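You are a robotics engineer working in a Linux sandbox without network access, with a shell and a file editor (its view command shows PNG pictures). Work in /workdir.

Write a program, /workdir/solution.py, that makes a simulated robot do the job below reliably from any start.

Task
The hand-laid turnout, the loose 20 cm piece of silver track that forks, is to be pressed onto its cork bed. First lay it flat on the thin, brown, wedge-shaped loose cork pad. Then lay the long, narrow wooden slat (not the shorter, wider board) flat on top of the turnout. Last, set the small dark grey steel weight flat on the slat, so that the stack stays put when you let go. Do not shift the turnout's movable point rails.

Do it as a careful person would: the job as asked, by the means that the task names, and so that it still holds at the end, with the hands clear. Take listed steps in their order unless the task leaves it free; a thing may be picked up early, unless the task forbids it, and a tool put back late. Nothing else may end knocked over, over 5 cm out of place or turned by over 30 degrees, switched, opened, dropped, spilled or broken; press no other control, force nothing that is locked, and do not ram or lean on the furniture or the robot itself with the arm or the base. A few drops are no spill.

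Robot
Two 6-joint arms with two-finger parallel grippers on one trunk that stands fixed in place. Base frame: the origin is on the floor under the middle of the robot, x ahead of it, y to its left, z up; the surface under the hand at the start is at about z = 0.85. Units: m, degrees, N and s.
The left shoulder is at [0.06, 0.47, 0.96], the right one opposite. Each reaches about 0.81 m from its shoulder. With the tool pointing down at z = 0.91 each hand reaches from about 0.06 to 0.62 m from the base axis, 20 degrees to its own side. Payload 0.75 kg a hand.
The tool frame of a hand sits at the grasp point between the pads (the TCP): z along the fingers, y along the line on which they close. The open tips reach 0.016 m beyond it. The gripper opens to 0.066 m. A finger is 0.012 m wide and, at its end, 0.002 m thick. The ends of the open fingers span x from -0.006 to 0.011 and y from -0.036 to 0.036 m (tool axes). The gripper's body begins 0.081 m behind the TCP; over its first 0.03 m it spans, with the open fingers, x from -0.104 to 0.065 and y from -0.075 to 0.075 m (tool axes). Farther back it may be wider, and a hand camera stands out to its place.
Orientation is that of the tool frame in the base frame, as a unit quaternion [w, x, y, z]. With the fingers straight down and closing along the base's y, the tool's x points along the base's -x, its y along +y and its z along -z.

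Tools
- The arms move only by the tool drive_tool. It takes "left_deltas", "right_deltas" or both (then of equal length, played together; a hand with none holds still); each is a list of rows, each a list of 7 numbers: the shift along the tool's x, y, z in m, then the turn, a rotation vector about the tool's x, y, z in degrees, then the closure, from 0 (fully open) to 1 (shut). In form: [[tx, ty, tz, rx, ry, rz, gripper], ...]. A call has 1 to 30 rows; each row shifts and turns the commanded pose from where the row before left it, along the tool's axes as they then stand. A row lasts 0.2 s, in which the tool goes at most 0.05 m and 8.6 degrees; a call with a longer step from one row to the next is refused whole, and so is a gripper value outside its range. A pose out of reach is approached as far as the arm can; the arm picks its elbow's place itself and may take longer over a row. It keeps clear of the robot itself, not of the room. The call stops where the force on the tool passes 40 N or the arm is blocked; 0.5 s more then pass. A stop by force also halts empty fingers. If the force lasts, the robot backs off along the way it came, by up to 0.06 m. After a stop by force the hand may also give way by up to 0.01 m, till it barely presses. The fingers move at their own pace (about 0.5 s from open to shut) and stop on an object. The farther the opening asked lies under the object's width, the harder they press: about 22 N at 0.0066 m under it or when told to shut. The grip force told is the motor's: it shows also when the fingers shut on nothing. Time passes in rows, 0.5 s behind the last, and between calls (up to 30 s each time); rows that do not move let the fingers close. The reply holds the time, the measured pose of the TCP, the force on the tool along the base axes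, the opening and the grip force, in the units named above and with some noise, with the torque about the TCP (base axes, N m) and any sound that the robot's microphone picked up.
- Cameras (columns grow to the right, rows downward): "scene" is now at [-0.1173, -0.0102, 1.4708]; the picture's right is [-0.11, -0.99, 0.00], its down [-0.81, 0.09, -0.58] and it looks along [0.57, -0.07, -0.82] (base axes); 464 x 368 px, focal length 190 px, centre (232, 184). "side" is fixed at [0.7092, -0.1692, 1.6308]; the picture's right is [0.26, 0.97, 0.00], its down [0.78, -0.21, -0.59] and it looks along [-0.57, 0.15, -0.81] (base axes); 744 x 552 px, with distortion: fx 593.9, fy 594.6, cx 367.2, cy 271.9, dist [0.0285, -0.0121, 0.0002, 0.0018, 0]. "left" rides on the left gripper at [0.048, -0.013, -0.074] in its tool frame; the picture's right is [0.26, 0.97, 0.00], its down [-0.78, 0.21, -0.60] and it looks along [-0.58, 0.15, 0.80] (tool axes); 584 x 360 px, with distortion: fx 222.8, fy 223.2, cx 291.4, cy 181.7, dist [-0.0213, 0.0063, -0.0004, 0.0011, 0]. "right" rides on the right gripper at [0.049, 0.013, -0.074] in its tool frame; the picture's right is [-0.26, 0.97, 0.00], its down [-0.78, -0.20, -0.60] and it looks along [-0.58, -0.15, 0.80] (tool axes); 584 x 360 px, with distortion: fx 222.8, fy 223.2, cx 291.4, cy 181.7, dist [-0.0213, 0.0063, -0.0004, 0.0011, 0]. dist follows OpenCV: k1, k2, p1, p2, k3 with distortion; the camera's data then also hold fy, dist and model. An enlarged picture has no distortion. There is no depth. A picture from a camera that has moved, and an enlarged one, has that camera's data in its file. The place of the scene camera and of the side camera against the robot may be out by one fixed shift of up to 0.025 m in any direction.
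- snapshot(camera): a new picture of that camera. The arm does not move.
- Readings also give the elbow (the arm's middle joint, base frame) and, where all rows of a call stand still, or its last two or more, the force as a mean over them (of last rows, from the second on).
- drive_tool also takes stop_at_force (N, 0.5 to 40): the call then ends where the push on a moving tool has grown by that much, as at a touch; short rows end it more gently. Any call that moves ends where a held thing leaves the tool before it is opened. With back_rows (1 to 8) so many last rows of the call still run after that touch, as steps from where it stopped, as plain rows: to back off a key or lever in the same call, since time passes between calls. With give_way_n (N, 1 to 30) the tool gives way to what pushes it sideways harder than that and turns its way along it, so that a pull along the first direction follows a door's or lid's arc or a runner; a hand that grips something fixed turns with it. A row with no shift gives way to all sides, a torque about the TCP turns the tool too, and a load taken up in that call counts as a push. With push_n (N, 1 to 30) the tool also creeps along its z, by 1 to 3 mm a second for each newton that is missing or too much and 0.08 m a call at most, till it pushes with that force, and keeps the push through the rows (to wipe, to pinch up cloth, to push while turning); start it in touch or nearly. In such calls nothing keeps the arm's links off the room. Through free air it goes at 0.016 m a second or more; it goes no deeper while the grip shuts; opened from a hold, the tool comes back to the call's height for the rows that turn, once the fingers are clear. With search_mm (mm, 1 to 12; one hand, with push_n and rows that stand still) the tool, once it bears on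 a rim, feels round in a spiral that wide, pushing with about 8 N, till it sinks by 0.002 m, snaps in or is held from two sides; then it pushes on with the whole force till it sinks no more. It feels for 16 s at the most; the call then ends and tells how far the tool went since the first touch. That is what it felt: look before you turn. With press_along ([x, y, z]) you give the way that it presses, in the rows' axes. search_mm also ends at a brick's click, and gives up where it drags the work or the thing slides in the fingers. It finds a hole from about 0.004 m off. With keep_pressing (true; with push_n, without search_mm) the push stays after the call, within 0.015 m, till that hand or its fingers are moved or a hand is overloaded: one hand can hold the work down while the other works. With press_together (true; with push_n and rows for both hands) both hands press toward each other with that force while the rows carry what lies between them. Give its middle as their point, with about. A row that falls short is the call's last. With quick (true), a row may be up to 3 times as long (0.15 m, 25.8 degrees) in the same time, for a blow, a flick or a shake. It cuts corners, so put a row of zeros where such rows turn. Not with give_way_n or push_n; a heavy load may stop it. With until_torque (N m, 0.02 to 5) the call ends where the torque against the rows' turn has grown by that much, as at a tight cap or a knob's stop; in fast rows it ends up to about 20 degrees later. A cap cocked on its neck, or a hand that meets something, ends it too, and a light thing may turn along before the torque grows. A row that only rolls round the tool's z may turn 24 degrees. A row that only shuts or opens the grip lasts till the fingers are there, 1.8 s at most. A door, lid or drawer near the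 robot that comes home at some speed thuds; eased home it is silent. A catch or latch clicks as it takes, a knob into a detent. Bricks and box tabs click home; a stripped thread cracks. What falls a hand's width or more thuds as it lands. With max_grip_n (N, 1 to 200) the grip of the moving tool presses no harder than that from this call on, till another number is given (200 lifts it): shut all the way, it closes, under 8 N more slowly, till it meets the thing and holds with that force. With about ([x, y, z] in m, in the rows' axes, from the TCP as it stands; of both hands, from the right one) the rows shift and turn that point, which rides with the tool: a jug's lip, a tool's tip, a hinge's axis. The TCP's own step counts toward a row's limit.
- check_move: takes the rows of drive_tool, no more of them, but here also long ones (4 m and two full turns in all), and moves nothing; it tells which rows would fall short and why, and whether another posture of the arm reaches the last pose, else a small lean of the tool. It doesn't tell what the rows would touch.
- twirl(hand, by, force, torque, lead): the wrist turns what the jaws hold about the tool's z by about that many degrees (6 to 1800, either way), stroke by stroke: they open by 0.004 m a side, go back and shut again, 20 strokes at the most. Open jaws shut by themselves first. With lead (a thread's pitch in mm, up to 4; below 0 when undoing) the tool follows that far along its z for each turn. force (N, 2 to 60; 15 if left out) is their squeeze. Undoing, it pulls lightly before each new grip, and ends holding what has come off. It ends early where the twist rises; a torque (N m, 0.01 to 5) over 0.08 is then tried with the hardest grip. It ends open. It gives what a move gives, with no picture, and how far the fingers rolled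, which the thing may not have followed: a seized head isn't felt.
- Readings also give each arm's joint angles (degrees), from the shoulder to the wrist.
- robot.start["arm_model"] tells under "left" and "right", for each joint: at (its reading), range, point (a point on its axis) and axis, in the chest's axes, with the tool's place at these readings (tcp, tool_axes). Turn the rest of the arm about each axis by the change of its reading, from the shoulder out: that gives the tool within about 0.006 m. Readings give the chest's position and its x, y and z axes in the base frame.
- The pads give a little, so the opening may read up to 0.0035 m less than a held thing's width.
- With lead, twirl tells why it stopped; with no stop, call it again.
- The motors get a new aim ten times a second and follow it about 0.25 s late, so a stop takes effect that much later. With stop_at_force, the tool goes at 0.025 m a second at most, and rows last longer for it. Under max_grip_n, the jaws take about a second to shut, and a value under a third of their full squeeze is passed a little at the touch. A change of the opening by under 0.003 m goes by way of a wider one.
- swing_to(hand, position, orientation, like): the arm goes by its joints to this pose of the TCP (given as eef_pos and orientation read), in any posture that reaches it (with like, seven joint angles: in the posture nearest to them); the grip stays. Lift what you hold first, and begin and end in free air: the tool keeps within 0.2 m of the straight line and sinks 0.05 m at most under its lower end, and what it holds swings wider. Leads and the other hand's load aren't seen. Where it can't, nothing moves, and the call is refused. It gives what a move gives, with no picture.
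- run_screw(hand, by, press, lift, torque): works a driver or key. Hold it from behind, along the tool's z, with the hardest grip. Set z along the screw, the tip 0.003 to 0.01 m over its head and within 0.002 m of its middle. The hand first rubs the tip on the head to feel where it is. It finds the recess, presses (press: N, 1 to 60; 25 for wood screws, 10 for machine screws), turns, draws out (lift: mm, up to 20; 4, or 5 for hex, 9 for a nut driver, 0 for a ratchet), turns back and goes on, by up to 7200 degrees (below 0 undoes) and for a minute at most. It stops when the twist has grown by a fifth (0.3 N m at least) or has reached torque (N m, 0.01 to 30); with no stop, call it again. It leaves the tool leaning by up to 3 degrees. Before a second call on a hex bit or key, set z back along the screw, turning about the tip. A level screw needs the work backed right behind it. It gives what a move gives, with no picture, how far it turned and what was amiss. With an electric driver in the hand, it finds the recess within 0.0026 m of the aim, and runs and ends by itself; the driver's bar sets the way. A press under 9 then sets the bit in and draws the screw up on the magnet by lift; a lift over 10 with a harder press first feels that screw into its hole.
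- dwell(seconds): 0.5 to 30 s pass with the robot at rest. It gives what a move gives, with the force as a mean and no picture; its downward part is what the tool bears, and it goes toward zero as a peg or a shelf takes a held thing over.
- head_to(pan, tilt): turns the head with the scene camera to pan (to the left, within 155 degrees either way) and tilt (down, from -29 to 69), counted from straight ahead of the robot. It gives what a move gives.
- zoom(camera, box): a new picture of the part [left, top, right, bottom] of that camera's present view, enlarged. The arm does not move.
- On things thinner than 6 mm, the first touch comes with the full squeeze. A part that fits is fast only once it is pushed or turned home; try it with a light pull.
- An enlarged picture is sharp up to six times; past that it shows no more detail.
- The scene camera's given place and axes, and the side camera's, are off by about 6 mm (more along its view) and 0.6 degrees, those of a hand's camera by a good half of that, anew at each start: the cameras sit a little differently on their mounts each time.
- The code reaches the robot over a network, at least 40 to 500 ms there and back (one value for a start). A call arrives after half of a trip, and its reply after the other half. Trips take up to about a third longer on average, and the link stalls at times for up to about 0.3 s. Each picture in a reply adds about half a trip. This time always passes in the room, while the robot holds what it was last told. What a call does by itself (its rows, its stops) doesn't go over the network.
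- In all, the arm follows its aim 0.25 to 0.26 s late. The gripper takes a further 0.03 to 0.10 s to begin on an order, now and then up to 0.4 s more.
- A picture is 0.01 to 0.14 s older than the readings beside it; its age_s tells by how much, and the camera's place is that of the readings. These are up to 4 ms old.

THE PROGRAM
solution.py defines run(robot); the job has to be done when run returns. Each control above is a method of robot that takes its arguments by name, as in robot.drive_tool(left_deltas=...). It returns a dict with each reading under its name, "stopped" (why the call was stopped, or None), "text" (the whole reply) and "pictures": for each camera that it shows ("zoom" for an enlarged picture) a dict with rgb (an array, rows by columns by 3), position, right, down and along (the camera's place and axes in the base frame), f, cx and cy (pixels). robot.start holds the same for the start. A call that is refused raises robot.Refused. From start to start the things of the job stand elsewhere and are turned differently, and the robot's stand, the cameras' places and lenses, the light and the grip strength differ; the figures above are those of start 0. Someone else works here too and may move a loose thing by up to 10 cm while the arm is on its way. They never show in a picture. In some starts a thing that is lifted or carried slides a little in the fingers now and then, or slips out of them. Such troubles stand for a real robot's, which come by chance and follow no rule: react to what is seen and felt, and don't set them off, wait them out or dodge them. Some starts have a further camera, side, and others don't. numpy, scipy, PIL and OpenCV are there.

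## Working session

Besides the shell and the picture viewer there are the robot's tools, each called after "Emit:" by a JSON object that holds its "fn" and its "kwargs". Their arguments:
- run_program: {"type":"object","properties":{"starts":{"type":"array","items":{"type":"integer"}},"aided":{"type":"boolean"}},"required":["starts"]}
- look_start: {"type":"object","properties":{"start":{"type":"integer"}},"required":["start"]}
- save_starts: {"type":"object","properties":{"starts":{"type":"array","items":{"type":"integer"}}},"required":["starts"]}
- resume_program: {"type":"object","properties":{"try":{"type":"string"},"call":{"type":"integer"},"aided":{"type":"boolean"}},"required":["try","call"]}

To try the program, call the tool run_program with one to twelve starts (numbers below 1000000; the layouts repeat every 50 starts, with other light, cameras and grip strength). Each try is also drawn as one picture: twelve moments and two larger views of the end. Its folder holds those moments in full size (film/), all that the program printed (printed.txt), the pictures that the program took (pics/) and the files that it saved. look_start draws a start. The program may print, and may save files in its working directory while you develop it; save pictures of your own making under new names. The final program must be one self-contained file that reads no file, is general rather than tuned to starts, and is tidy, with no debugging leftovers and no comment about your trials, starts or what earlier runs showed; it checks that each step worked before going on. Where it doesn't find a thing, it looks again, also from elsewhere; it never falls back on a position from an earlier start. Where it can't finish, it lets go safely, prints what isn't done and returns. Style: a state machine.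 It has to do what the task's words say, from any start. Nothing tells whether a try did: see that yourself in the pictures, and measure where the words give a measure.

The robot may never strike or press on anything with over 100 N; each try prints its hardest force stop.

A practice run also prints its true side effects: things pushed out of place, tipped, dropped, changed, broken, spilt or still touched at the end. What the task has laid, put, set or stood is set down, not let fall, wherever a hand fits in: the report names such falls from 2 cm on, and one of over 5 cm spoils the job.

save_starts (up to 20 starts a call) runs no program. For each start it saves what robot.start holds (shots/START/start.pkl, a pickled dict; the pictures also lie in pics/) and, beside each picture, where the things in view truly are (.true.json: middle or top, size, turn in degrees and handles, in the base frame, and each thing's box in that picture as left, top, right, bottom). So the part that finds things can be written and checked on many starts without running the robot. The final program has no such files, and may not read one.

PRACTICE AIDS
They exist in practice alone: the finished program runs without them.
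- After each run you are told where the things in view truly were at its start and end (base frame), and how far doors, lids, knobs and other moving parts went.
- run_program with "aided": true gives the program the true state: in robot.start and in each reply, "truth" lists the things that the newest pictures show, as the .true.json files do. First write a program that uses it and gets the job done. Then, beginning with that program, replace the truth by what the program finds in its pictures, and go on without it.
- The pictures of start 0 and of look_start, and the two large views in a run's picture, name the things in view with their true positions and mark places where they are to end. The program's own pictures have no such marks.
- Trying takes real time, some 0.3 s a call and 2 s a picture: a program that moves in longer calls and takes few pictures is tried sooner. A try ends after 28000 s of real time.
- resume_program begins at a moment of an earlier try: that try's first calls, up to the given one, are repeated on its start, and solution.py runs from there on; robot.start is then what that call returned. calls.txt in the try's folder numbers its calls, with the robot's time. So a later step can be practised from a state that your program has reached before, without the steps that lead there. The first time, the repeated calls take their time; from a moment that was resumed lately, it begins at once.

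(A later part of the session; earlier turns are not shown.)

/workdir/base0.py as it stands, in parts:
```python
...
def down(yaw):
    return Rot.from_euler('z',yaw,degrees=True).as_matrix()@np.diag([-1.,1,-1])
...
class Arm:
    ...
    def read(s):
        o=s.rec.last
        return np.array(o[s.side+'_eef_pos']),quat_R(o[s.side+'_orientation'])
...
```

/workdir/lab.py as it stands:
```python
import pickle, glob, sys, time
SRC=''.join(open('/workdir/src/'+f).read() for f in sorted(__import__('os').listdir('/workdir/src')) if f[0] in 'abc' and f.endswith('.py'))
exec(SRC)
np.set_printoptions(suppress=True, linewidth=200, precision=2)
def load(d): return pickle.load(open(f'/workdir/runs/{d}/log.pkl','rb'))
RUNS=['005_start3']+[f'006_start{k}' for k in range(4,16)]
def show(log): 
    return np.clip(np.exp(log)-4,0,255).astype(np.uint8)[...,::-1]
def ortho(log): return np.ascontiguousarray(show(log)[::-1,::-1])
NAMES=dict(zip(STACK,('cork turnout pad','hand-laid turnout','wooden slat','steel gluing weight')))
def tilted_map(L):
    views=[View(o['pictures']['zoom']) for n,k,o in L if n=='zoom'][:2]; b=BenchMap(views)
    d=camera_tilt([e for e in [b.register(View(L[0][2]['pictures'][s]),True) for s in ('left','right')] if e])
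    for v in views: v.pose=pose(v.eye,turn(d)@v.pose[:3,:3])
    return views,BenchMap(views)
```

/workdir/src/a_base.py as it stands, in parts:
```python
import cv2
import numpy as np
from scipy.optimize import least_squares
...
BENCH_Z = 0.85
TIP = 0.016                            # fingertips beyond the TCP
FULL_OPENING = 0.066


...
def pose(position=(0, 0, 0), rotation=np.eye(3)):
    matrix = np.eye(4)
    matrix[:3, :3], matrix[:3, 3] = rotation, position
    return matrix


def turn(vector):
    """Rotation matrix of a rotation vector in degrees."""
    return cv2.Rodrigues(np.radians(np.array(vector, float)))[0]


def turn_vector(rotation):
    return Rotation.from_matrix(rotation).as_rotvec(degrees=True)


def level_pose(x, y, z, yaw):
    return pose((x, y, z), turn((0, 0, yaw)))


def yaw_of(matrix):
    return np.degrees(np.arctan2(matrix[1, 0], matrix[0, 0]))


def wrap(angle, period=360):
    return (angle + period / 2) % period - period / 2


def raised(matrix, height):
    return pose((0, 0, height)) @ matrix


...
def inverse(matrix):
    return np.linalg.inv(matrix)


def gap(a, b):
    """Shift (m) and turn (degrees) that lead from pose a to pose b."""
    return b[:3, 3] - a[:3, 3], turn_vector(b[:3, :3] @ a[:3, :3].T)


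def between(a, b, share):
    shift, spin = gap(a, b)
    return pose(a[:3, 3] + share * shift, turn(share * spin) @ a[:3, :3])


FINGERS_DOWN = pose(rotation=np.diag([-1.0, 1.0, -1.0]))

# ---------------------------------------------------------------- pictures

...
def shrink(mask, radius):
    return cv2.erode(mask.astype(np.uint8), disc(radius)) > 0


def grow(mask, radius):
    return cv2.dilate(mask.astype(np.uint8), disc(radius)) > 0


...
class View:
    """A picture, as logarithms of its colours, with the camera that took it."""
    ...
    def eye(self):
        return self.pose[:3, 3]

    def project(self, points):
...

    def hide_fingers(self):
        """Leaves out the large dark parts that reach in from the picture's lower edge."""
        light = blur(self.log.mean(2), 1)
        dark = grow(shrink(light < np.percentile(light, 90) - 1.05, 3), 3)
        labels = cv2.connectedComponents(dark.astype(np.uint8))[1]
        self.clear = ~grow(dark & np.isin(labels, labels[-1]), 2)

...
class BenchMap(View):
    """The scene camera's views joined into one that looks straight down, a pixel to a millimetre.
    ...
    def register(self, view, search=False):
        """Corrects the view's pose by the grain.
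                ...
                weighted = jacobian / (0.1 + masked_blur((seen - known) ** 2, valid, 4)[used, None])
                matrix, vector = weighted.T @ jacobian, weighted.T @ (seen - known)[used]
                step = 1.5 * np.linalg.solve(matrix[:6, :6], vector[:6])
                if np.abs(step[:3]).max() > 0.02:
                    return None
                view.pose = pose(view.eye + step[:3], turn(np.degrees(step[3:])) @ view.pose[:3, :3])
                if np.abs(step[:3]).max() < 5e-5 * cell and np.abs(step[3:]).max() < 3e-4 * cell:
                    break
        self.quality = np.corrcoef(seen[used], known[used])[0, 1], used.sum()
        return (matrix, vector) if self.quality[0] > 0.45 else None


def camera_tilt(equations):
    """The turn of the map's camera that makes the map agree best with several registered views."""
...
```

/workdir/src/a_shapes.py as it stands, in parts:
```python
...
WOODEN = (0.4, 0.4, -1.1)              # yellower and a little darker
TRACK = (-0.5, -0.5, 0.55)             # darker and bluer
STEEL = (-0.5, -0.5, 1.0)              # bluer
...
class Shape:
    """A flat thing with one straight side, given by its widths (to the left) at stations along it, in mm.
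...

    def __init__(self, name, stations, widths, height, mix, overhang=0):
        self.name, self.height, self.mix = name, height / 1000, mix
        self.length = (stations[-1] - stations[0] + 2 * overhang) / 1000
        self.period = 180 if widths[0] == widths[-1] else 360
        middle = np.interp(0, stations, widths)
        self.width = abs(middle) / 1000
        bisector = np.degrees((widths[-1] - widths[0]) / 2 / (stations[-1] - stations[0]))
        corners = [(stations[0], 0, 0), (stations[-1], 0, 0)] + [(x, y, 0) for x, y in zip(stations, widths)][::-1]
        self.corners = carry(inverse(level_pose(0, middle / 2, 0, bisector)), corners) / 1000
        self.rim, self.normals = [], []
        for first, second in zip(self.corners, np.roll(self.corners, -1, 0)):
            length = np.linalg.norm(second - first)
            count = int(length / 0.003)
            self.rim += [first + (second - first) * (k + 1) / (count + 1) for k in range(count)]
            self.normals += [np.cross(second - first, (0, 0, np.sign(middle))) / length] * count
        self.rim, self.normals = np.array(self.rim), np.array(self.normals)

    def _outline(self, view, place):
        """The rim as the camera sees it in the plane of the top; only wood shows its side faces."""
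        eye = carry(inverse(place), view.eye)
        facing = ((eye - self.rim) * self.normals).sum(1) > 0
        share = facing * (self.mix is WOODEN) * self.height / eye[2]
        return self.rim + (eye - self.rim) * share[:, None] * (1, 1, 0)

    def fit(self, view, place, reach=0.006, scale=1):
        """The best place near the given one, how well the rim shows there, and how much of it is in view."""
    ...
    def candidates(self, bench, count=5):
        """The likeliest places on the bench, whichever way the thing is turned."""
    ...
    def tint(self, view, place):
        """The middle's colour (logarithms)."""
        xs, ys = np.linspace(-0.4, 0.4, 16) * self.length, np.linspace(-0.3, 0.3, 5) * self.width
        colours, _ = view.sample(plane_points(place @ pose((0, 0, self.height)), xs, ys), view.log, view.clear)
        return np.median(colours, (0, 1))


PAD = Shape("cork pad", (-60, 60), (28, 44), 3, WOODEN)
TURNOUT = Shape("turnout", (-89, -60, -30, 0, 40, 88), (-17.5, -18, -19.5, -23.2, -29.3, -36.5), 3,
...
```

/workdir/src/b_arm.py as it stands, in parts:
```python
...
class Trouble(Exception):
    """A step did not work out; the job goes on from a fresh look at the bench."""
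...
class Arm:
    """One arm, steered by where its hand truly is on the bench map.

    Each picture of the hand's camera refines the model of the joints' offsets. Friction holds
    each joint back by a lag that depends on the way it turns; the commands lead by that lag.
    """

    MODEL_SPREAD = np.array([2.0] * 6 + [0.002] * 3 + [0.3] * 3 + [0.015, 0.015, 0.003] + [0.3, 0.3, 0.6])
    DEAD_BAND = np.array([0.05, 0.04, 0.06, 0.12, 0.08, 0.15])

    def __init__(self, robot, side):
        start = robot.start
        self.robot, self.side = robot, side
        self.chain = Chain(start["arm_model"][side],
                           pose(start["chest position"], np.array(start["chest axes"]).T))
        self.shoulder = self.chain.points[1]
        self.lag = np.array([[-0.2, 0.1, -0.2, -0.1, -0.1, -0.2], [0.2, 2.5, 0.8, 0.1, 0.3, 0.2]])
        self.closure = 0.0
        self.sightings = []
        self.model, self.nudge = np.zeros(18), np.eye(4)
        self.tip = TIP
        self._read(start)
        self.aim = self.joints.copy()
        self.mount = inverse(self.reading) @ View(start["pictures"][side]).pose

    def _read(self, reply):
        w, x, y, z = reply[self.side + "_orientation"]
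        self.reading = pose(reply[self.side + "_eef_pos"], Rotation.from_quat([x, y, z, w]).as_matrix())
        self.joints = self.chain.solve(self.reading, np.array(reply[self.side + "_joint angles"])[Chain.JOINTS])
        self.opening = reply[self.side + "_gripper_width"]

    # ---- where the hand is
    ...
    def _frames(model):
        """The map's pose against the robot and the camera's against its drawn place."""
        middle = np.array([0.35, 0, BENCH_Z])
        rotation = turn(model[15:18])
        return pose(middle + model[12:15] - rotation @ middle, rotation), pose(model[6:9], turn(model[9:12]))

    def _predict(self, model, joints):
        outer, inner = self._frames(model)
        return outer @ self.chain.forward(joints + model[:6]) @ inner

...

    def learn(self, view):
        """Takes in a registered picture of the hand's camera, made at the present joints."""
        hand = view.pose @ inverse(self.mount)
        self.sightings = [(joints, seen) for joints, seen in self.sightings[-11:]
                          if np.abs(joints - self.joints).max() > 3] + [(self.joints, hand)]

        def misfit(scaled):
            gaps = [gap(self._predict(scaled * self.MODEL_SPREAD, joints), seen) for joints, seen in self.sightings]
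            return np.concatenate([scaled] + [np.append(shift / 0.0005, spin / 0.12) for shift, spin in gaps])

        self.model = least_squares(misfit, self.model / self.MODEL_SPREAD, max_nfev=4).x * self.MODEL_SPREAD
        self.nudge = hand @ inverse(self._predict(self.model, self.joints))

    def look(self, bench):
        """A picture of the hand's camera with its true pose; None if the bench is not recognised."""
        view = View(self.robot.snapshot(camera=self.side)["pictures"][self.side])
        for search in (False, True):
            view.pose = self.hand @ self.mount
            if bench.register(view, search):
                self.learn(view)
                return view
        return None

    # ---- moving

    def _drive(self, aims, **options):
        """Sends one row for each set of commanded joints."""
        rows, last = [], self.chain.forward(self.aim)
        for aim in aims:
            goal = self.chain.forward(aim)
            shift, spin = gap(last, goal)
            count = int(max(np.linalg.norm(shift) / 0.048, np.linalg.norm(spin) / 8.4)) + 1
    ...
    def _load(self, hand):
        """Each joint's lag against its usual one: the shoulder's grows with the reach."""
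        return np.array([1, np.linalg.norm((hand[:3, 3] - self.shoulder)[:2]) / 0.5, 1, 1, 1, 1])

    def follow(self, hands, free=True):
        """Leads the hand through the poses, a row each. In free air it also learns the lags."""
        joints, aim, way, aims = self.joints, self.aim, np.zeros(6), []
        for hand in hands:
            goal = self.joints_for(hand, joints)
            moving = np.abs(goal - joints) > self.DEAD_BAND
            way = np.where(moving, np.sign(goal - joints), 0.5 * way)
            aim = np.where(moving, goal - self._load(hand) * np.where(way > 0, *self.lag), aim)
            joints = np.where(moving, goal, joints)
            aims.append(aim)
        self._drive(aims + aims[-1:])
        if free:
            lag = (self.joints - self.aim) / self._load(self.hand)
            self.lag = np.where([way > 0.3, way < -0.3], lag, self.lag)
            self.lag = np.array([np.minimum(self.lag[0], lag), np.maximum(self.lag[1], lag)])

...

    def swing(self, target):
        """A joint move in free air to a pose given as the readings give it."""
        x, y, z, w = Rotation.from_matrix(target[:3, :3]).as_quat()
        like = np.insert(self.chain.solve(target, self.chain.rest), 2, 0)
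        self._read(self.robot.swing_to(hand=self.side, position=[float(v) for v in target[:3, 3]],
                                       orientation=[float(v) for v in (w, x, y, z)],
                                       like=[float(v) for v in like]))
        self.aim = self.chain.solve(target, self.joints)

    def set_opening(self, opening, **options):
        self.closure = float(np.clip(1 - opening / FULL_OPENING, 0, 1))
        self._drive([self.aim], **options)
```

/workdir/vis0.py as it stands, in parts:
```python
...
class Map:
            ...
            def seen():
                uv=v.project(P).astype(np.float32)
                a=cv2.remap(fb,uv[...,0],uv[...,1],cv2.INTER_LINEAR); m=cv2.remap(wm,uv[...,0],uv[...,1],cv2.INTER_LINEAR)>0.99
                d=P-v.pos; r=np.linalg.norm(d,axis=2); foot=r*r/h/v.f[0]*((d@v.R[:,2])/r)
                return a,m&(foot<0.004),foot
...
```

```bash
cd /workdir; python3 - <<'EOF'
s=open('src/a_shapes.py').read()
s=s.replace("return self.rim + (eye - self.rim) * share[:, None] * (1, 1, 0)","return self.rim + (eye - self.rim) * share[:, None] * (1, 1, 0) + 0.0004 * self.normals * (self.mix is WOODEN)")
s=s.replace("height, mix, overhang=0):\n        self.name, self.height, self.mix = name, height / 1000, mix",
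"height, mix, light, grips=(0,), overhang=0):\n        self.name, self.height, self.mix, self.light = name, height / 1000, mix, light\n        self.grips = np.array(grips) / 1000")
a=s.index('PAD = Shape')
s=s[:a].rstrip()+'''

    def footprint(self, place, margin=0.0):
        """The corners of the convex area that the thing covers, with a margin around it."""
        half = np.abs(self.corners[:, 0]).max()
        corners = self.corners * (self.length / 2 / half, 1, 0)
        return carry(place, corners + margin * np.sign(corners))

    def body(self, place, margin):
        footprint = self.footprint(place, margin)
        return np.vstack([footprint, footprint + place[:3, 2] * self.height])


PAD = Shape("cork pad", (-60, 60), (28, 44), 3, WOODEN, light=(-0.6, -0.23))
TURNOUT = Shape("turnout", (-89, -60, -30, 0, 40, 88), (-17.5, -18, -19.5, -23.2, -29.3, -36.5), 3, TRACK,
                light=(-1.0, -0.15), grips=(10, 25), overhang=13)
SLAT = Shape("slat", (-84, 84), (32, 32), 4, WOODEN, light=(-0.25, -0.05), grips=(0, -15, 15, -30, 30))
WEIGHT = Shape("weight", (-25, 25), (25, 25), 20, STEEL, light=(-1.0, 0.1))
STACK = (PAD, TURNOUT, SLAT, WEIGHT)


def overlap(first, second):
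    """Whether two footprints overlap."""
    hulls = [cv2.convexHull(np.float32(1000 * corners[:, :2])) for corners in (first, second)]
    return cv2.intersectConvexConvex(*hulls)[0] > 1
'''
open('src/a_shapes.py','w').write(s)

s=open('src/a_base.py').read()
s=s.replace('''    def hide_fingers(self):''','''    def covered_by(self, points):
        """The pixels that a convex body with these corners hides."""
        hull = cv2.convexHull(np.round(self.project(points)).astype(np.int32))
        return cv2.fillConvexPoly(np.zeros(self.clear.shape, np.uint8), hull, 1) > 0

    def without(self, points):
        """The same view with a convex body left out."""
        view = copy.copy(self)
        view.clear = self.clear & ~self.covered_by(points)
        return view

    def hide_fingers(self):''').replace("import cv2\n","import copy\n\nimport cv2\n",1)
s=s.replace('''        self.quality = np.corrcoef(seen[used], known[used])[0, 1], used.sum()
        return (matrix, vector) if self.quality[0] > 0.45 else None''','''        return (matrix, vector) if np.corrcoef(seen[used], known[used])[0, 1] > 0.45 else None''')
open('src/a_base.py','w').write(s)

s=open('src/b_arm.py').read()
s=s.replace('''    DEAD_BAND = ''','''    LAG = np.array([[-0.12, 0.15, -0.1, -0.1, -0.1, -0.15], [0.12, 2.55, 0.7, 0.1, 0.28, 0.15]])
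    LAG_RANGE = np.array([[0.3, 0.45, 0.4, 0.3, 0.45, 0.35], [0.3, 0.8, 0.6, 0.3, 0.35, 0.35]])
    DEAD_BAND = ''')
s=s.replace("self.lag = np.array([[-0.2, 0.1, -0.2, -0.1, -0.1, -0.2], [0.2, 2.5, 0.8, 0.1, 0.3, 0.2]])","self.lag = self.LAG")
s=s.replace("        self.tip = TIP\n","")
a=s.index("    def look(self"); b=s.index("    # ---- moving")
s=s[:a]+'''    def look(self, bench, held=None):
        """A picture of the hand's camera with its true pose. `held` are the corners of a load, in the hand's frame."""
        view = View(self.robot.snapshot(camera=self.side)["pictures"][self.side])
        view.hide_fingers()
        for search in (False, True):
            view.pose = self.hand @ self.mount
            backdrop = view if held is None else view.without(carry(self.hand, held))
            if bench.register(backdrop, search):
                self.learn(backdrop)
                break
        else:
            note('   registration failed')
        view.pose = self.hand @ self.mount
        return view

    def bearing(self, places):
        """Direction and distance from the shoulder to places on the map, as complex numbers."""
        return places - self._shoulder() @ (1, 1j, 0)

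    def _shoulder(self):
        return carry(self.nudge @ self._frames(self.model)[0], self.shoulder)

    def stretch(self, wrists, height):
        """How far from the shoulder the wrist is at these places (complex) and this height."""
        return np.hypot(np.abs(self.bearing(wrists)), height - self._shoulder()[2])

    def within_reach(self, hand, limit):
        """The hand's pose, drawn toward the shoulder as far as it takes to keep the stretch within the limit."""
        wrist = carry(hand, (0, 0, -HAND_LENGTH))
        out = self.bearing(wrist @ (1, 1j, 0))
        back = out * min(0, np.sqrt(limit ** 2 - (wrist[2] - self._shoulder()[2]) ** 2) / abs(out) - 1)
        return pose((back.real, back.imag, 0)) @ hand

'''+s[b:]
a=s.index("        if free:"); b=s.index("    def swing(")
s=s[:a]+'''        if free and self.joints[2] > 35:
            lag = (self.joints - self.aim) / self._load(self.hand)
            self.lag = np.where([way > 0.3, way < -0.3], 0.7 * lag + 0.3 * self.lag, self.lag)
            self.lag = np.array([np.minimum(self.lag[0], lag), np.maximum(self.lag[1], lag)])
            self.lag = np.clip(self.lag, self.LAG - self.LAG_RANGE, self.LAG + self.LAG_RANGE)

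    def _twist(self, hand):
        """How far the hand is turned against the line of the arm; the wrist cannot pass half a turn."""
        return wrap(yaw_of(hand @ FINGERS_DOWN) - np.angle(self.bearing(hand[:3, 3] @ (1, 1j, 0)), deg=True))

    def move(self, *goals, step=0.025, free=True):
        """Straight moves from one goal to the next; the wrist turns the way that its joint allows."""
        hands = [self.hand]
        for goal in goals:
            start = hands[-1]
            twist = self._twist(goal) - self._twist(start)
            swing = twist + wrap(yaw_of(goal @ FINGERS_DOWN) - yaw_of(start @ FINGERS_DOWN) - twist)
            unturned = pose(goal[:3, 3], turn((0, 0, -swing)) @ goal[:3, :3])
            shift, lean = gap(start, unturned)
            count = int(max(np.linalg.norm(shift) / step, np.linalg.norm(lean) / 4, abs(swing) / 7)) + 1
            for share in np.arange(1, count + 1) / count:
                hand = between(start, unturned, share)
                hands.append(pose(hand[:3, 3], turn((0, 0, share * swing)) @ hand[:3, :3]))
        self.follow(hands[1:], free)

    def settle(self, goal, tolerance=0.001):
        """Corrects the hand until it stands over the goal."""
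        for _ in range(4):
            shift, spin = gap(self.hand, goal)
            note('   settle', shift * 1e3, spin)
            if np.linalg.norm(shift * (1, 1, 0.5)) < tolerance and np.abs(spin).max() < 0.6:
                return
            self.move(goal)
        if np.linalg.norm(gap(self.hand, goal)[0]) > 0.004:
            raise Trouble(f"the {self.side} hand does not get to its goal")

    def touch_down(self, goal, depth):
        """Lowers the hand in small steps until it no longer follows; it is expected to land at the goal."""
        for height in np.arange(0.002, -depth, -0.0015):
            before = self.hand[2, 3]
            self.move(raised(goal, height), step=0.003, free=False)
            note('   down %.1f' % (height * 1e3), gap(goal, self.hand)[0] * 1e3, gap(goal, self.hand)[1], self.force)
            if before - self.hand[2, 3] < 0.0005 and self.hand[2, 3] - goal[2, 3] - height > 0.0018:
                return
        raise Trouble(f"the {self.side} hand finds nothing to land on")

'''+s[b:]
s=s.replace('''        self.opening = reply[self.side + "_gripper_width"]''','''        self.opening = reply[self.side + "_gripper_width"]
        self.force = np.array(reply[self.side + "_ft_force"])''')
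open('src/b_arm.py','w').write(s)
s=open('src/a_base.py').read()
s=s.replace("FULL_OPENING = 0.066\n","HAND_LENGTH = 0.2                      # from the wrist to the TCP\nFULL_OPENING = 0.066\n")
open('src/a_base.py','w').write(s)
EOF
cat > src/c_job.py <<'EOF'


# ---------------------------------------------------------------- the bench as a whole

class Scene:
    """What the head's camera shows: the map of the bench and the places of the things on it."""

    def __init__(self, robot):
        self.robot, self.places = robot, {}
        robot.head_to(pan=0, tilt=52)
        whole = View(robot.snapshot(camera="scene")["pictures"]["scene"])
        size = np.array(whole.log.shape[1::-1]) * whole.focal[0] / 740
        middles = whole.project([(0.37, 0.215, BENCH_Z), (0.37, -0.205, BENCH_Z)])
        self.boxes = [[int(value) for value in (*(middle - size / 2), *(middle + size / 2))] for middle in middles]
        self.tilt, self.rise = np.eye(3), 0.0
        self.photograph()

    def photograph(self):
        self.pictures = [self.robot.zoom(camera="scene", box=box)["pictures"]["zoom"] for box in self.boxes]
        self._draw_map()

    def _draw_map(self):
        views = [View(picture) for picture in self.pictures]
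        for view in views:
            view.pose = pose(view.eye + (0, 0, self.rise), self.tilt @ view.pose[:3, :3])
        self.bench = BenchMap(views)

    def calibrate(self, hand_views):
        """Corrects the camera's tilt by pictures of the hands' cameras and its height by the things' sizes."""
        equations = [self.bench.register(view, search=True) for view in hand_views]
        self.tilt = turn(camera_tilt([equation for equation in equations if equation]))
        self._draw_map()
        found = [(shape, self._search(shape, self.bench)[0]) for shape in (PAD, TURNOUT)]
        scale = max(np.arange(0.94, 1.065, 0.005), key=lambda scale: -abs(scale - 1) / 100 + sum(
            shape.fit(self.bench, place, 0.004, scale)[1] for shape, place in found if place is not None))
        self.rise = (self.bench.eye[2] - BENCH_Z) * (1 / scale - 1)
        note('calibrated', [e is not None for e in equations], turn_vector(self.tilt), scale)
        self._draw_map()

    def _search(self, shape, view):
        """The best place on the whole bench that has the thing's outline and brightness, with its score."""
        best = None, 0.38
        for guess in shape.candidates(view):
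            place, score, share = shape.fit(view, guess)
            light = (shape.tint(view, place) - view.colour).mean()
            if shape.light[0] < light < shape.light[1] and score * share > best[1]:
                best = place, score * share
        return best

    def locate(self):
        """Finds the things from the top of the stack down, each first where it was last known to be."""
        view = self.bench
        for shape in STACK[::-1]:
            known = self.places.pop(shape, None)
            if known is not None:
                place, score, share = shape.fit(view, known, 0.004)
                note('   known', shape.name, gap(known, place)[0] * 1e3, '%.1f score %.2f share %.2f' % (gap(known, place)[1][2], score, share))
                if self.load_on(shape, known):
                    self.places[shape] = known
                elif score > 0.4:
                    self.places[shape] = place
            if shape not in self.places:
                place, score = self._search(shape, view)
                note('   searched', shape.name, None if place is None else (place[:3, 3] * 1e3, round(yaw_of(place), 1)), '%.2f' % score)
                if place is None:
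                    continue
                self.places[shape] = place
            view = view.without(shape.body(self.places[shape], 0.001))

    def load_on(self, shape, place):
        """The things later in the stack that lie on a thing at this place."""
        return [upper for upper in STACK[STACK.index(shape) + 1:] if upper in self.places
                and overlap(upper.footprint(self.places[upper]), shape.footprint(place))]

    def seat(self, shape):
        """Where a thing belongs: centred on the one before it in the stack."""
        support = STACK[STACK.index(shape) - 1]
        return self.places[support] @ pose((0, 0, support.height))

    def is_seated(self, shape):
        error = inverse(self.seat(shape)) @ self.places[shape]
        return (abs(error[0, 3]) < 0.012 and abs(error[1, 3]) < 0.004
                and abs(wrap(yaw_of(error), shape.period)) < (20 if shape is WEIGHT else 5))

    def room(self, moved):
        """A function that tells how far places (complex) are from the bench's edge and from all but one thing."""
        bench = self.bench
        taken = grow(shrink(~bench.wood, 4), 2) & ~bench.covered_by(moved.body(self.places[moved], 0.007))
        taken |= ~bench.clear
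        for shape, place in self.places.items():
            if shape is not moved:
                taken |= bench.covered_by(shape.footprint(place))
        if moved is not TURNOUT:
            taken |= bench.covered_by(TURNOUT.footprint(self.seat(TURNOUT)))
        distance = cv2.distanceTransform((~taken).astype(np.uint8), cv2.DIST_L2, 3) / 1000

        def room(places):
            rows = np.clip((1000 * (places.real - bench.XS[0])).astype(int), 0, len(bench.XS) - 1)
            columns = np.clip((1000 * (places.imag - bench.YS[0])).astype(int), 0, len(bench.YS) - 1)
            return distance[rows, columns]
        return room


# ---------------------------------------------------------------- planning

CARRY_HEIGHT = {TURNOUT: 0.04, SLAT: 0.04, WEIGHT: 0.03}
EASY_STRETCH, FULL_STRETCH = 0.57, 0.598


def flat(place):
    """A place as a position and a heading, both complex."""
    return place[:3, 3] @ (1, 1j, 0), np.exp(1j * np.radians(yaw_of(place)))


class Grip:
    """How a hand takes a thing: how far from its middle, which way round, and leaning by how much."""

    def __init__(self, arm, shape, offset, flip, pitch):
        self.arm, self.shape, self.offset, self.flip, self.pitch = arm, shape, offset, flip, pitch

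    @classmethod
    def choices(cls, arms, shape):
        return [cls(arm, shape, offset, flip, pitch) for arm in arms for offset in shape.grips
                for flip in (0, 180) for pitch in (0, -8, 8, -16, 16, -24, 24)]

    def hand(self, place):
        """The hand's pose on the thing: fingertips on the bench, or a little above it for the tall weight."""
        height = 0.005 * abs(np.sin(np.radians(self.pitch))) + (0.005 if self.shape is WEIGHT else 0)
        lean = pose(rotation=turn((0, -self.pitch, 0)))
        return place @ level_pose(self.offset, 0, height, self.flip) @ lean @ pose((0, 0, TIP)) @ FINGERS_DOWN

    def cost(self, start, goal):
        """How awkward it is to carry the thing between flat places (also arrays of them); infinite if impossible."""
        pitch, length = np.radians(self.pitch), HAND_LENGTH + TIP
        height = BENCH_Z + CARRY_HEIGHT[self.shape] + length * np.cos(pitch)
        tips = [position + self.offset * heading for position, heading in (start, goal)]
        twists = [np.angle(heading * (-1 if self.flip else 1) / self.arm.bearing(tip))
                  for tip, (_, heading) in zip(tips, (start, goal))]
        stretch = 0
        for share in np.linspace(0, 1, 5):
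            tip = tips[0] + share * (tips[1] - tips[0])
            ahead = np.exp(1j * (np.angle(self.arm.bearing(tip)) + twists[0] + share * (twists[1] - twists[0])))
            stretch = np.maximum(stretch, self.arm.stretch(tip - length * np.sin(pitch) * ahead, height))
        twist = np.degrees(np.maximum(np.abs(twists[0]), np.abs(twists[1])))
        cost = ((np.maximum(stretch - EASY_STRETCH, 0) / 0.01) ** 2 + (self.pitch / 8) ** 2 + (twist / 130) ** 2
                + ((self.offset - self.shape.grips[0]) / 0.015) ** 2 + np.abs(twists[1] - twists[0]) / 4)
        return np.where((stretch < FULL_STRETCH) & (twist < 155), cost, np.inf)

    def crowding(self, place, room):
        """The cost of other things lying where the open fingers come down."""
        position, heading = flat(place)
        fingers = position + heading * (self.offset + np.array([1j, -1j]) * (self.shape.width / 2 + 0.007))
        return (max(0, 0.01 - room(fingers).min()) / 0.003) ** 2


def plan_transfer(scene, arms, shape, aside):
    """The grip and the goal for the next carry: to the thing's seat if one hand can do that and it is
    not to go aside, else to a free spot from where it can be brought there."""
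    place, room = scene.places[shape], scene.room(shape)
    grips = Grip.choices(arms, shape)
    seats = [scene.seat(shape if not aside else TURNOUT) @ level_pose(0, 0, 0, flip)
             for flip in range(0, 360, shape.period)]
    crowding = [grip.crowding(place, room) for grip in grips]
    options = [] if aside else [(grip.cost(flat(place), flat(seat)) + crowd, grip, seat, True)
                                for grip, crowd in zip(grips, crowding) for seat in seats]
    xs, ys, yaws = np.meshgrid(np.arange(0.18, 0.52, 0.015), np.arange(-0.3, 0.3, 0.015), np.arange(0, 360, 15))
    positions, headings = (xs + 1j * ys).ravel(), np.exp(1j * np.radians(yaws.ravel()))
    axis = np.linspace(-0.5, 0.5, 15)[:, None] * (shape.length - shape.width)
    space = room(positions + headings * axis).min(0) - 0.7 * shape.width
    usable = (space > 0.006) & (room(positions) > shape.width / 2 + 0.02)
    spots = positions[usable], headings[usable]
    if usable.any():
        onward = np.min([grip.cost(spots, flat(seat)) for grip in grips for seat in seats], 0)
        detour = 8 + np.minimum(onward, 60) + (np.maximum(0.025 - space[usable], 0) / 0.01) ** 2
        if not aside:
            detour[np.isinf(onward) | (np.abs(spots[0] - flat(place)[0]) < 0.03)] = np.inf
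        for grip, crowd in zip(grips, crowding):
            costs = grip.cost(flat(place), spots) + crowd + detour
            position, heading = spots[0][costs.argmin()], spots[1][costs.argmin()]
            options.append((costs.min(), grip,
                            level_pose(position.real, position.imag, BENCH_Z, np.angle(heading, deg=True)), False))
    cost, *plan = min(options, key=lambda option: option[0], default=(np.inf,))
    if np.isinf(cost):
        raise Trouble(f"no hand can bring the {shape.name} to its place")
    note('PLAN', shape.name, plan[0].arm.side, 'offset', plan[0].offset, 'flip', plan[0].flip, 'pitch', plan[0].pitch, 'seat' if plan[2] else 'spot', plan[1][:3, 3], round(yaw_of(plan[1])), 'cost %.1f' % cost)
    return plan


# ---------------------------------------------------------------- the job

class Job:
    """A state machine: each state is a method that returns the next one."""

    MAX_TROUBLES, MAX_CARRIES = 4, 9

    def __init__(self, robot):
        self.robot = robot
        self.arms = [Arm(robot, side) for side in ("left", "right")]
        self.scene = self.grip = self.goal = self.held = None
        self.to_seat = False
        self.troubles = self.carries = 0

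    def run(self):
        state = self.prepare
        while state:
            note(state.__name__)
            try:
                state = state()
            except (Trouble, self.robot.Refused) as trouble:
                print(f"{state.__name__}: {trouble}")
                note('TROUBLE', trouble)
                self.troubles += 1
                state = self.recover if self.troubles <= self.MAX_TROUBLES else None

    def prepare(self):
        first = [(View(self.robot.start["pictures"][arm.side]), arm.joints) for arm in self.arms]
        for arm in self.arms:
            self.park(arm)
        self.scene = Scene(self.robot)
        self.scene.calibrate([view for view, _ in first])
        for arm, (view, joints) in zip(self.arms, first):
            if self.scene.bench.register(view, search=True):
                arm.learn(view, joints)
        return self.decide

    def survey(self):
        self.scene.photograph()
        return self.decide

    def decide(self):
        scene = self.scene
        scene.locate()
        missing = [shape.name for shape in STACK if shape not in scene.places]
        if missing:
            raise Trouble("not found: " + ", ".join(missing))
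        shape = next((shape for shape in STACK[1:] if not scene.is_seated(shape)), None)
        if shape is None:
            print("Done: turnout on the pad, slat on the turnout, weight on the slat.")
            return None
        self.carries += 1
        if self.carries > self.MAX_CARRIES:
            return None
        in_the_way = scene.load_on(shape, scene.places[shape]) + [
            other for other in STACK[STACK.index(shape) + 1:]
            if overlap(other.footprint(scene.places[other], 0.008), shape.footprint(scene.seat(shape)))]
        shape = max(in_the_way, key=STACK.index, default=shape)
        self.grip, self.goal, self.to_seat = plan_transfer(scene, self.arms, shape, bool(in_the_way))
        return self.approach

    def approach(self):
        arm, shape, scene = self.grip.arm, self.grip.shape, self.scene
        arm.closure = 1 - (shape.width + 0.016) / FULL_OPENING
        arm.move(arm.within_reach(raised(self.grip.hand(scene.places[shape]), 0.085), 0.585), step=0.04)
        self.confirm(arm.look(scene.bench), shape)
        hand = self.grip.hand(scene.places[shape])
        arm.move(raised(hand, 0.04), raised(hand, shape.height + 0.005), step=0.015)
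        self.confirm(arm.look(scene.bench), shape)
        arm.settle(raised(self.grip.hand(scene.places[shape]), shape.height + 0.004))
        return self.grasp

    def grasp(self):
        arm, shape, place = self.grip.arm, self.grip.shape, self.scene.places[self.grip.shape]
        hand = self.grip.hand(place)
        if shape is WEIGHT:
            arm.move(hand, step=0.006)
        else:
            arm.touch_down(hand, 0.012)
        arm.set_opening(0)
        note('   opening %.1f' % (arm.opening * 1e3), gap(hand, arm.hand)[0] * 1e3)
        self.held = inverse(arm.hand) @ place
        self.held[1, 3] = 0
        if not shape.width - 0.006 < arm.opening < shape.width + 0.006:
            raise Trouble(f"the {shape.name} is not properly between the fingers")
        self.check_load()
        arm.move(raised(arm.hand, 0.008), raised(arm.hand, CARRY_HEIGHT[shape]), step=0.012)
        self.check_load()
        return self.carry

    def carry(self):
        arm, shape = self.grip.arm, self.grip.shape
        above = pose((0, 0, BENCH_Z + CARRY_HEIGHT[shape] - self.goal[2, 3])) @ self.goal @ inverse(self.held)
        if self.to_seat:
            sides = [pose(above[:3, :3] @ (0.025, side, 0) * (1, 1, 0)) @ above for side in (0.05, -0.05)]
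            beside = min(sides, key=lambda hand: abs(arm.bearing(flat(hand)[0])))
            arm.move(arm.within_reach(beside, 0.592))
            self.confirm(self.check_load(), STACK[STACK.index(shape) - 1], adopt=False)
        arm.move(above, raised(self.goal, 0.008) @ inverse(self.held), step=0.02)
        self.check_load()
        arm.settle(raised(self.goal, 0.005) @ inverse(self.held))
        return self.set_down

    def set_down(self):
        arm, shape = self.grip.arm, self.grip.shape
        arm.touch_down(self.goal @ inverse(self.held), self.goal[2, 3] - BENCH_Z + 0.01)
        self.check_load()
        landed = arm.hand @ self.held
        note('   landed', gap(self.goal, landed)[0] * 1e3, gap(self.goal, landed)[1])
        self.scene.places[shape] = level_pose(*landed[:2, 3], self.goal[2, 3], yaw_of(landed))
        return self.let_go

    def let_go(self):
        arm = self.grip.arm
        arm.set_opening(self.grip.shape.width + 0.016)
        self.held = None
        arm.move(raised(arm.hand, 0.03), arm.within_reach(raised(arm.hand, 0.09), 0.585), step=0.02)
        self.park(arm)
        self.grip = None
        return self.survey

    def recover(self):
        if self.grip is None:
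            return self.survey
        if self.held is not None and self.grip.arm.opening > 0.008:
            arm = self.grip.arm
            place = arm.hand @ self.held
            self.goal = level_pose(*place[:2, 3], BENCH_Z, yaw_of(place))
            arm.move(raised(self.goal, 0.014) @ inverse(self.held))
            return self.set_down
        return self.let_go

    # ---- checks

    def confirm(self, view, shape, adopt=True):
        """Makes sure in a hand's picture that a thing still lies where it was."""
        known = self.scene.places[shape]
        place, score, share = shape.fit(view, known, 0.004)
        note('   confirm', shape.name, (inverse(known) @ place)[:3, 3] * 1e3, '%.1f score %.2f share %.2f' % (gap(known, place)[1][2], score, share))
        if score < 0.3:
            raise Trouble(f"the {shape.name} is not where it was")

    def check_load(self):
        """Measures how the thing lies in the fingers; returns the picture without it."""
        arm, shape = self.grip.arm, self.grip.shape
        view = arm.look(self.scene.bench, shape.body(self.held, 0.004))
        place, score, share = shape.fit(view, arm.hand @ self.held)
        note('   load', (inverse(arm.hand @ self.held) @ place)[:3, 3] * 1e3, '%.1f score %.2f share %.2f open %.1f' % (gap(arm.hand @ self.held, place)[1][2], score, share, arm.opening * 1e3))
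        if score > 0.35:
            self.held = inverse(arm.hand) @ place
        return view.without(shape.body(arm.hand @ self.held, 0.002))

    @staticmethod
    def park(arm):
        arm.swing(level_pose(0.26, 0.37 if arm.side == "left" else -0.37, 1.12, 0) @ FINGERS_DOWN)
EOF
python3 - <<'EOF'
s=open('/workdir/src/b_arm.py').read()
a=s.index("    def learn(self"); b=s.index("    def look(self")
s=s[:a]+'''    def learn(self, view, joints):
        """Takes in a registered picture of the hand's camera, made at these joints."""
        hand = view.pose @ inverse(self.mount)
        self.sightings = [sighting for sighting in self.sightings[-11:]
                          if np.abs(sighting[0] - joints).max() > 3] + [(joints, hand)]

        def misfit(scaled):
            gaps = [gap(self._predict(scaled * self.MODEL_SPREAD, at), seen) for at, seen in self.sightings]
            return np.concatenate([scaled] + [np.append(shift / 0.0005, spin / 0.12) for shift, spin in gaps])

        self.model = least_squares(misfit, self.model / self.MODEL_SPREAD, max_nfev=4).x * self.MODEL_SPREAD
        self.nudge = hand @ inverse(self._predict(self.model, joints))

'''+s[b:]
s=s.replace("                self.learn(backdrop)\n","                note('   look', *[g * k for g, k in zip(gap(self.hand, backdrop.pose @ inverse(self.mount)), (1e3, 1))], search)\n                self.learn(backdrop, self.joints)\n")
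open('/workdir/src/b_arm.py','w').write(s)
EOF
cat > src/dev.py <<'EOF'


import pickle, time, traceback
np.set_printoptions(suppress=True, linewidth=200, precision=2)
CLOCK = [0, 0]
def note(*a): open('trace.txt', 'a').write('%3d %5.1f ' % tuple(CLOCK) + ' '.join(map(str, a)) + '\n')
class Recorder:
    def __init__(s, robot):
        s._r = robot; s.start = robot.start; s.Refused = robot.Refused; s.log = [('start', {}, robot.start)]
    def __getattr__(s, name):
        def call(**k):
            o = getattr(s._r, name)(**k); s.log.append((name, k, o)); CLOCK[:] = len(s.log) - 1, o.get('t', CLOCK[1]); return o
        return call
def run(robot):
    robot = Recorder(robot)
    try:
        Job(robot).run()
    except Exception:
        traceback.print_exc(); note(traceback.format_exc())
    finally:
        pickle.dump(robot.log, open('log.pkl', 'wb'))
EOF
cat > build.sh <<'EOF'
cd /workdir/src; cat a_base.py a_shapes.py b_arm.py c_job.py dev.py > ../solution.py; python3 -m py_compile ../solution.py
EOF
sh build.sh; echo "note=print" >> lab.py
cat > t14.py <<'EOF'
from lab import *
class Fake:
    class Refused(Exception): pass
    def __init__(s,L): s.L=L; s.start=L[0][2]; s.i=0
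    def __getattr__(s,n):
        def c(**k):
            s.i+=1; assert s.L[s.i][0]==n,(n,s.L[s.i][0]); return s.L[s.i][2]
        return c
for r in RUNS[int(sys.argv[1]):int(sys.argv[2])]:
    t=time.time(); j=Job(Fake(load(r))); print(r); j.prepare(); t1=time.time(); j.decide(); t2=time.time()
    sc=j.scene; sc.places[TURNOUT]=sc.seat(TURNOUT); plan_transfer(sc,j.arms,SLAT,False); t3=time.time(); sc.places[SLAT]=sc.seat(SLAT); plan_transfer(sc,j.arms,WEIGHT,False); print('times',t1-t,t2-t1,t3-t2)
    if r==RUNS[int(sys.argv[1])]:
        P=sc.bench.points@(1,1j,0); im=ortho(sc.bench.log); im[(sc.room(WEIGHT)(P)==0)[::-1,::-1]]//=2; cv2.imwrite('v/a.png',im)
EOF
python3 t14.py 3 6
```

```text
006_start6
calibrated [True, False] [-0.51  0.31  0.  ] 1.01
   searched weight (array([328.63,  95.87, 850.  ]), np.float64(59.1)) 0.91
   searched slat (array([450.7 , 205.37, 850.  ]), np.float64(173.6)) 0.68
   searched turnout (array([362.  ,   8.41, 850.  ]), np.float64(-3.0)) 0.82
   searched cork pad (array([ 366.02, -192.26,  850.  ]), np.float64(97.7)) 0.87
PLAN turnout right offset 0.01 flip 0 pitch 8 seat [ 0.37 -0.19  0.85] 98 cost 1.9
PLAN slat left offset 0.015 flip 180 pitch 16 spot [ 0.35 -0.04  0.85] 180 cost 17.7
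PLAN weight right offset 0.0 flip 0 pitch 16 seat [ 0.37 -0.19  0.86] 98 cost 5.7
times 8.628310680389404 3.0205016136169434 2.2527475357055664
006_start7
calibrated [True, False] [ 0.36 -0.23  0.  ] 1.0150000000000001
   searched weight (array([492.47,  60.24, 850.  ]), np.float64(167.3)) 0.91
   searched slat (array([396.52, 232.89, 850.  ]), np.float64(5.8)) 0.63
   searched turnout (array([358.81,   5.48, 850.  ]), np.float64(-2.5)) 0.85
   searched cork pad (array([ 313.25, -147.68,  850.  ]), np.float64(-135.3)) 0.87
PLAN turnout right offset 0.01 flip 180 pitch -8 seat [ 0.31 -0.15  0.85] -135 cost 2.4
PLAN slat left offset 0.0 flip 0 pitch 0 spot [0.3  0.12 0.85] -105 cost 16.2
PLAN weight left offset 0.0 flip 180 pitch 16 spot [ 0.29 -0.06  0.85] 75 cost 12.7
times 7.4688873291015625 3.1688392162323 2.4474239349365234
006_start8
calibrated [True, True] [-0.46  0.11  0.  ] 1.02
   searched weight (array([330.15, 136.9 , 850.  ]), np.float64(21.5)) 0.92
   searched slat (array([409.78, 258.53, 850.  ]), np.float64(0.1)) 0.71
   searched turnout (array([354.69,  52.06, 850.  ]), np.float64(-2.9)) 0.85
   searched cork pad (array([ 398.32, -144.94,  850.  ]), np.float64(-88.0)) 0.88
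PLAN turnout left offset 0.01 flip 0 pitch 0 spot [0.27 0.02 0.85] -90 cost 9.5
PLAN slat left offset 0.0 flip 0 pitch 8 spot [0.35 0.   0.85] 0 cost 13.5
PLAN weight left offset 0.0 flip 0 pitch 0 spot [0.3  0.   0.85] 15 cost 13.7
times 8.80183744430542 2.933084487915039 1.6913249492645264
```

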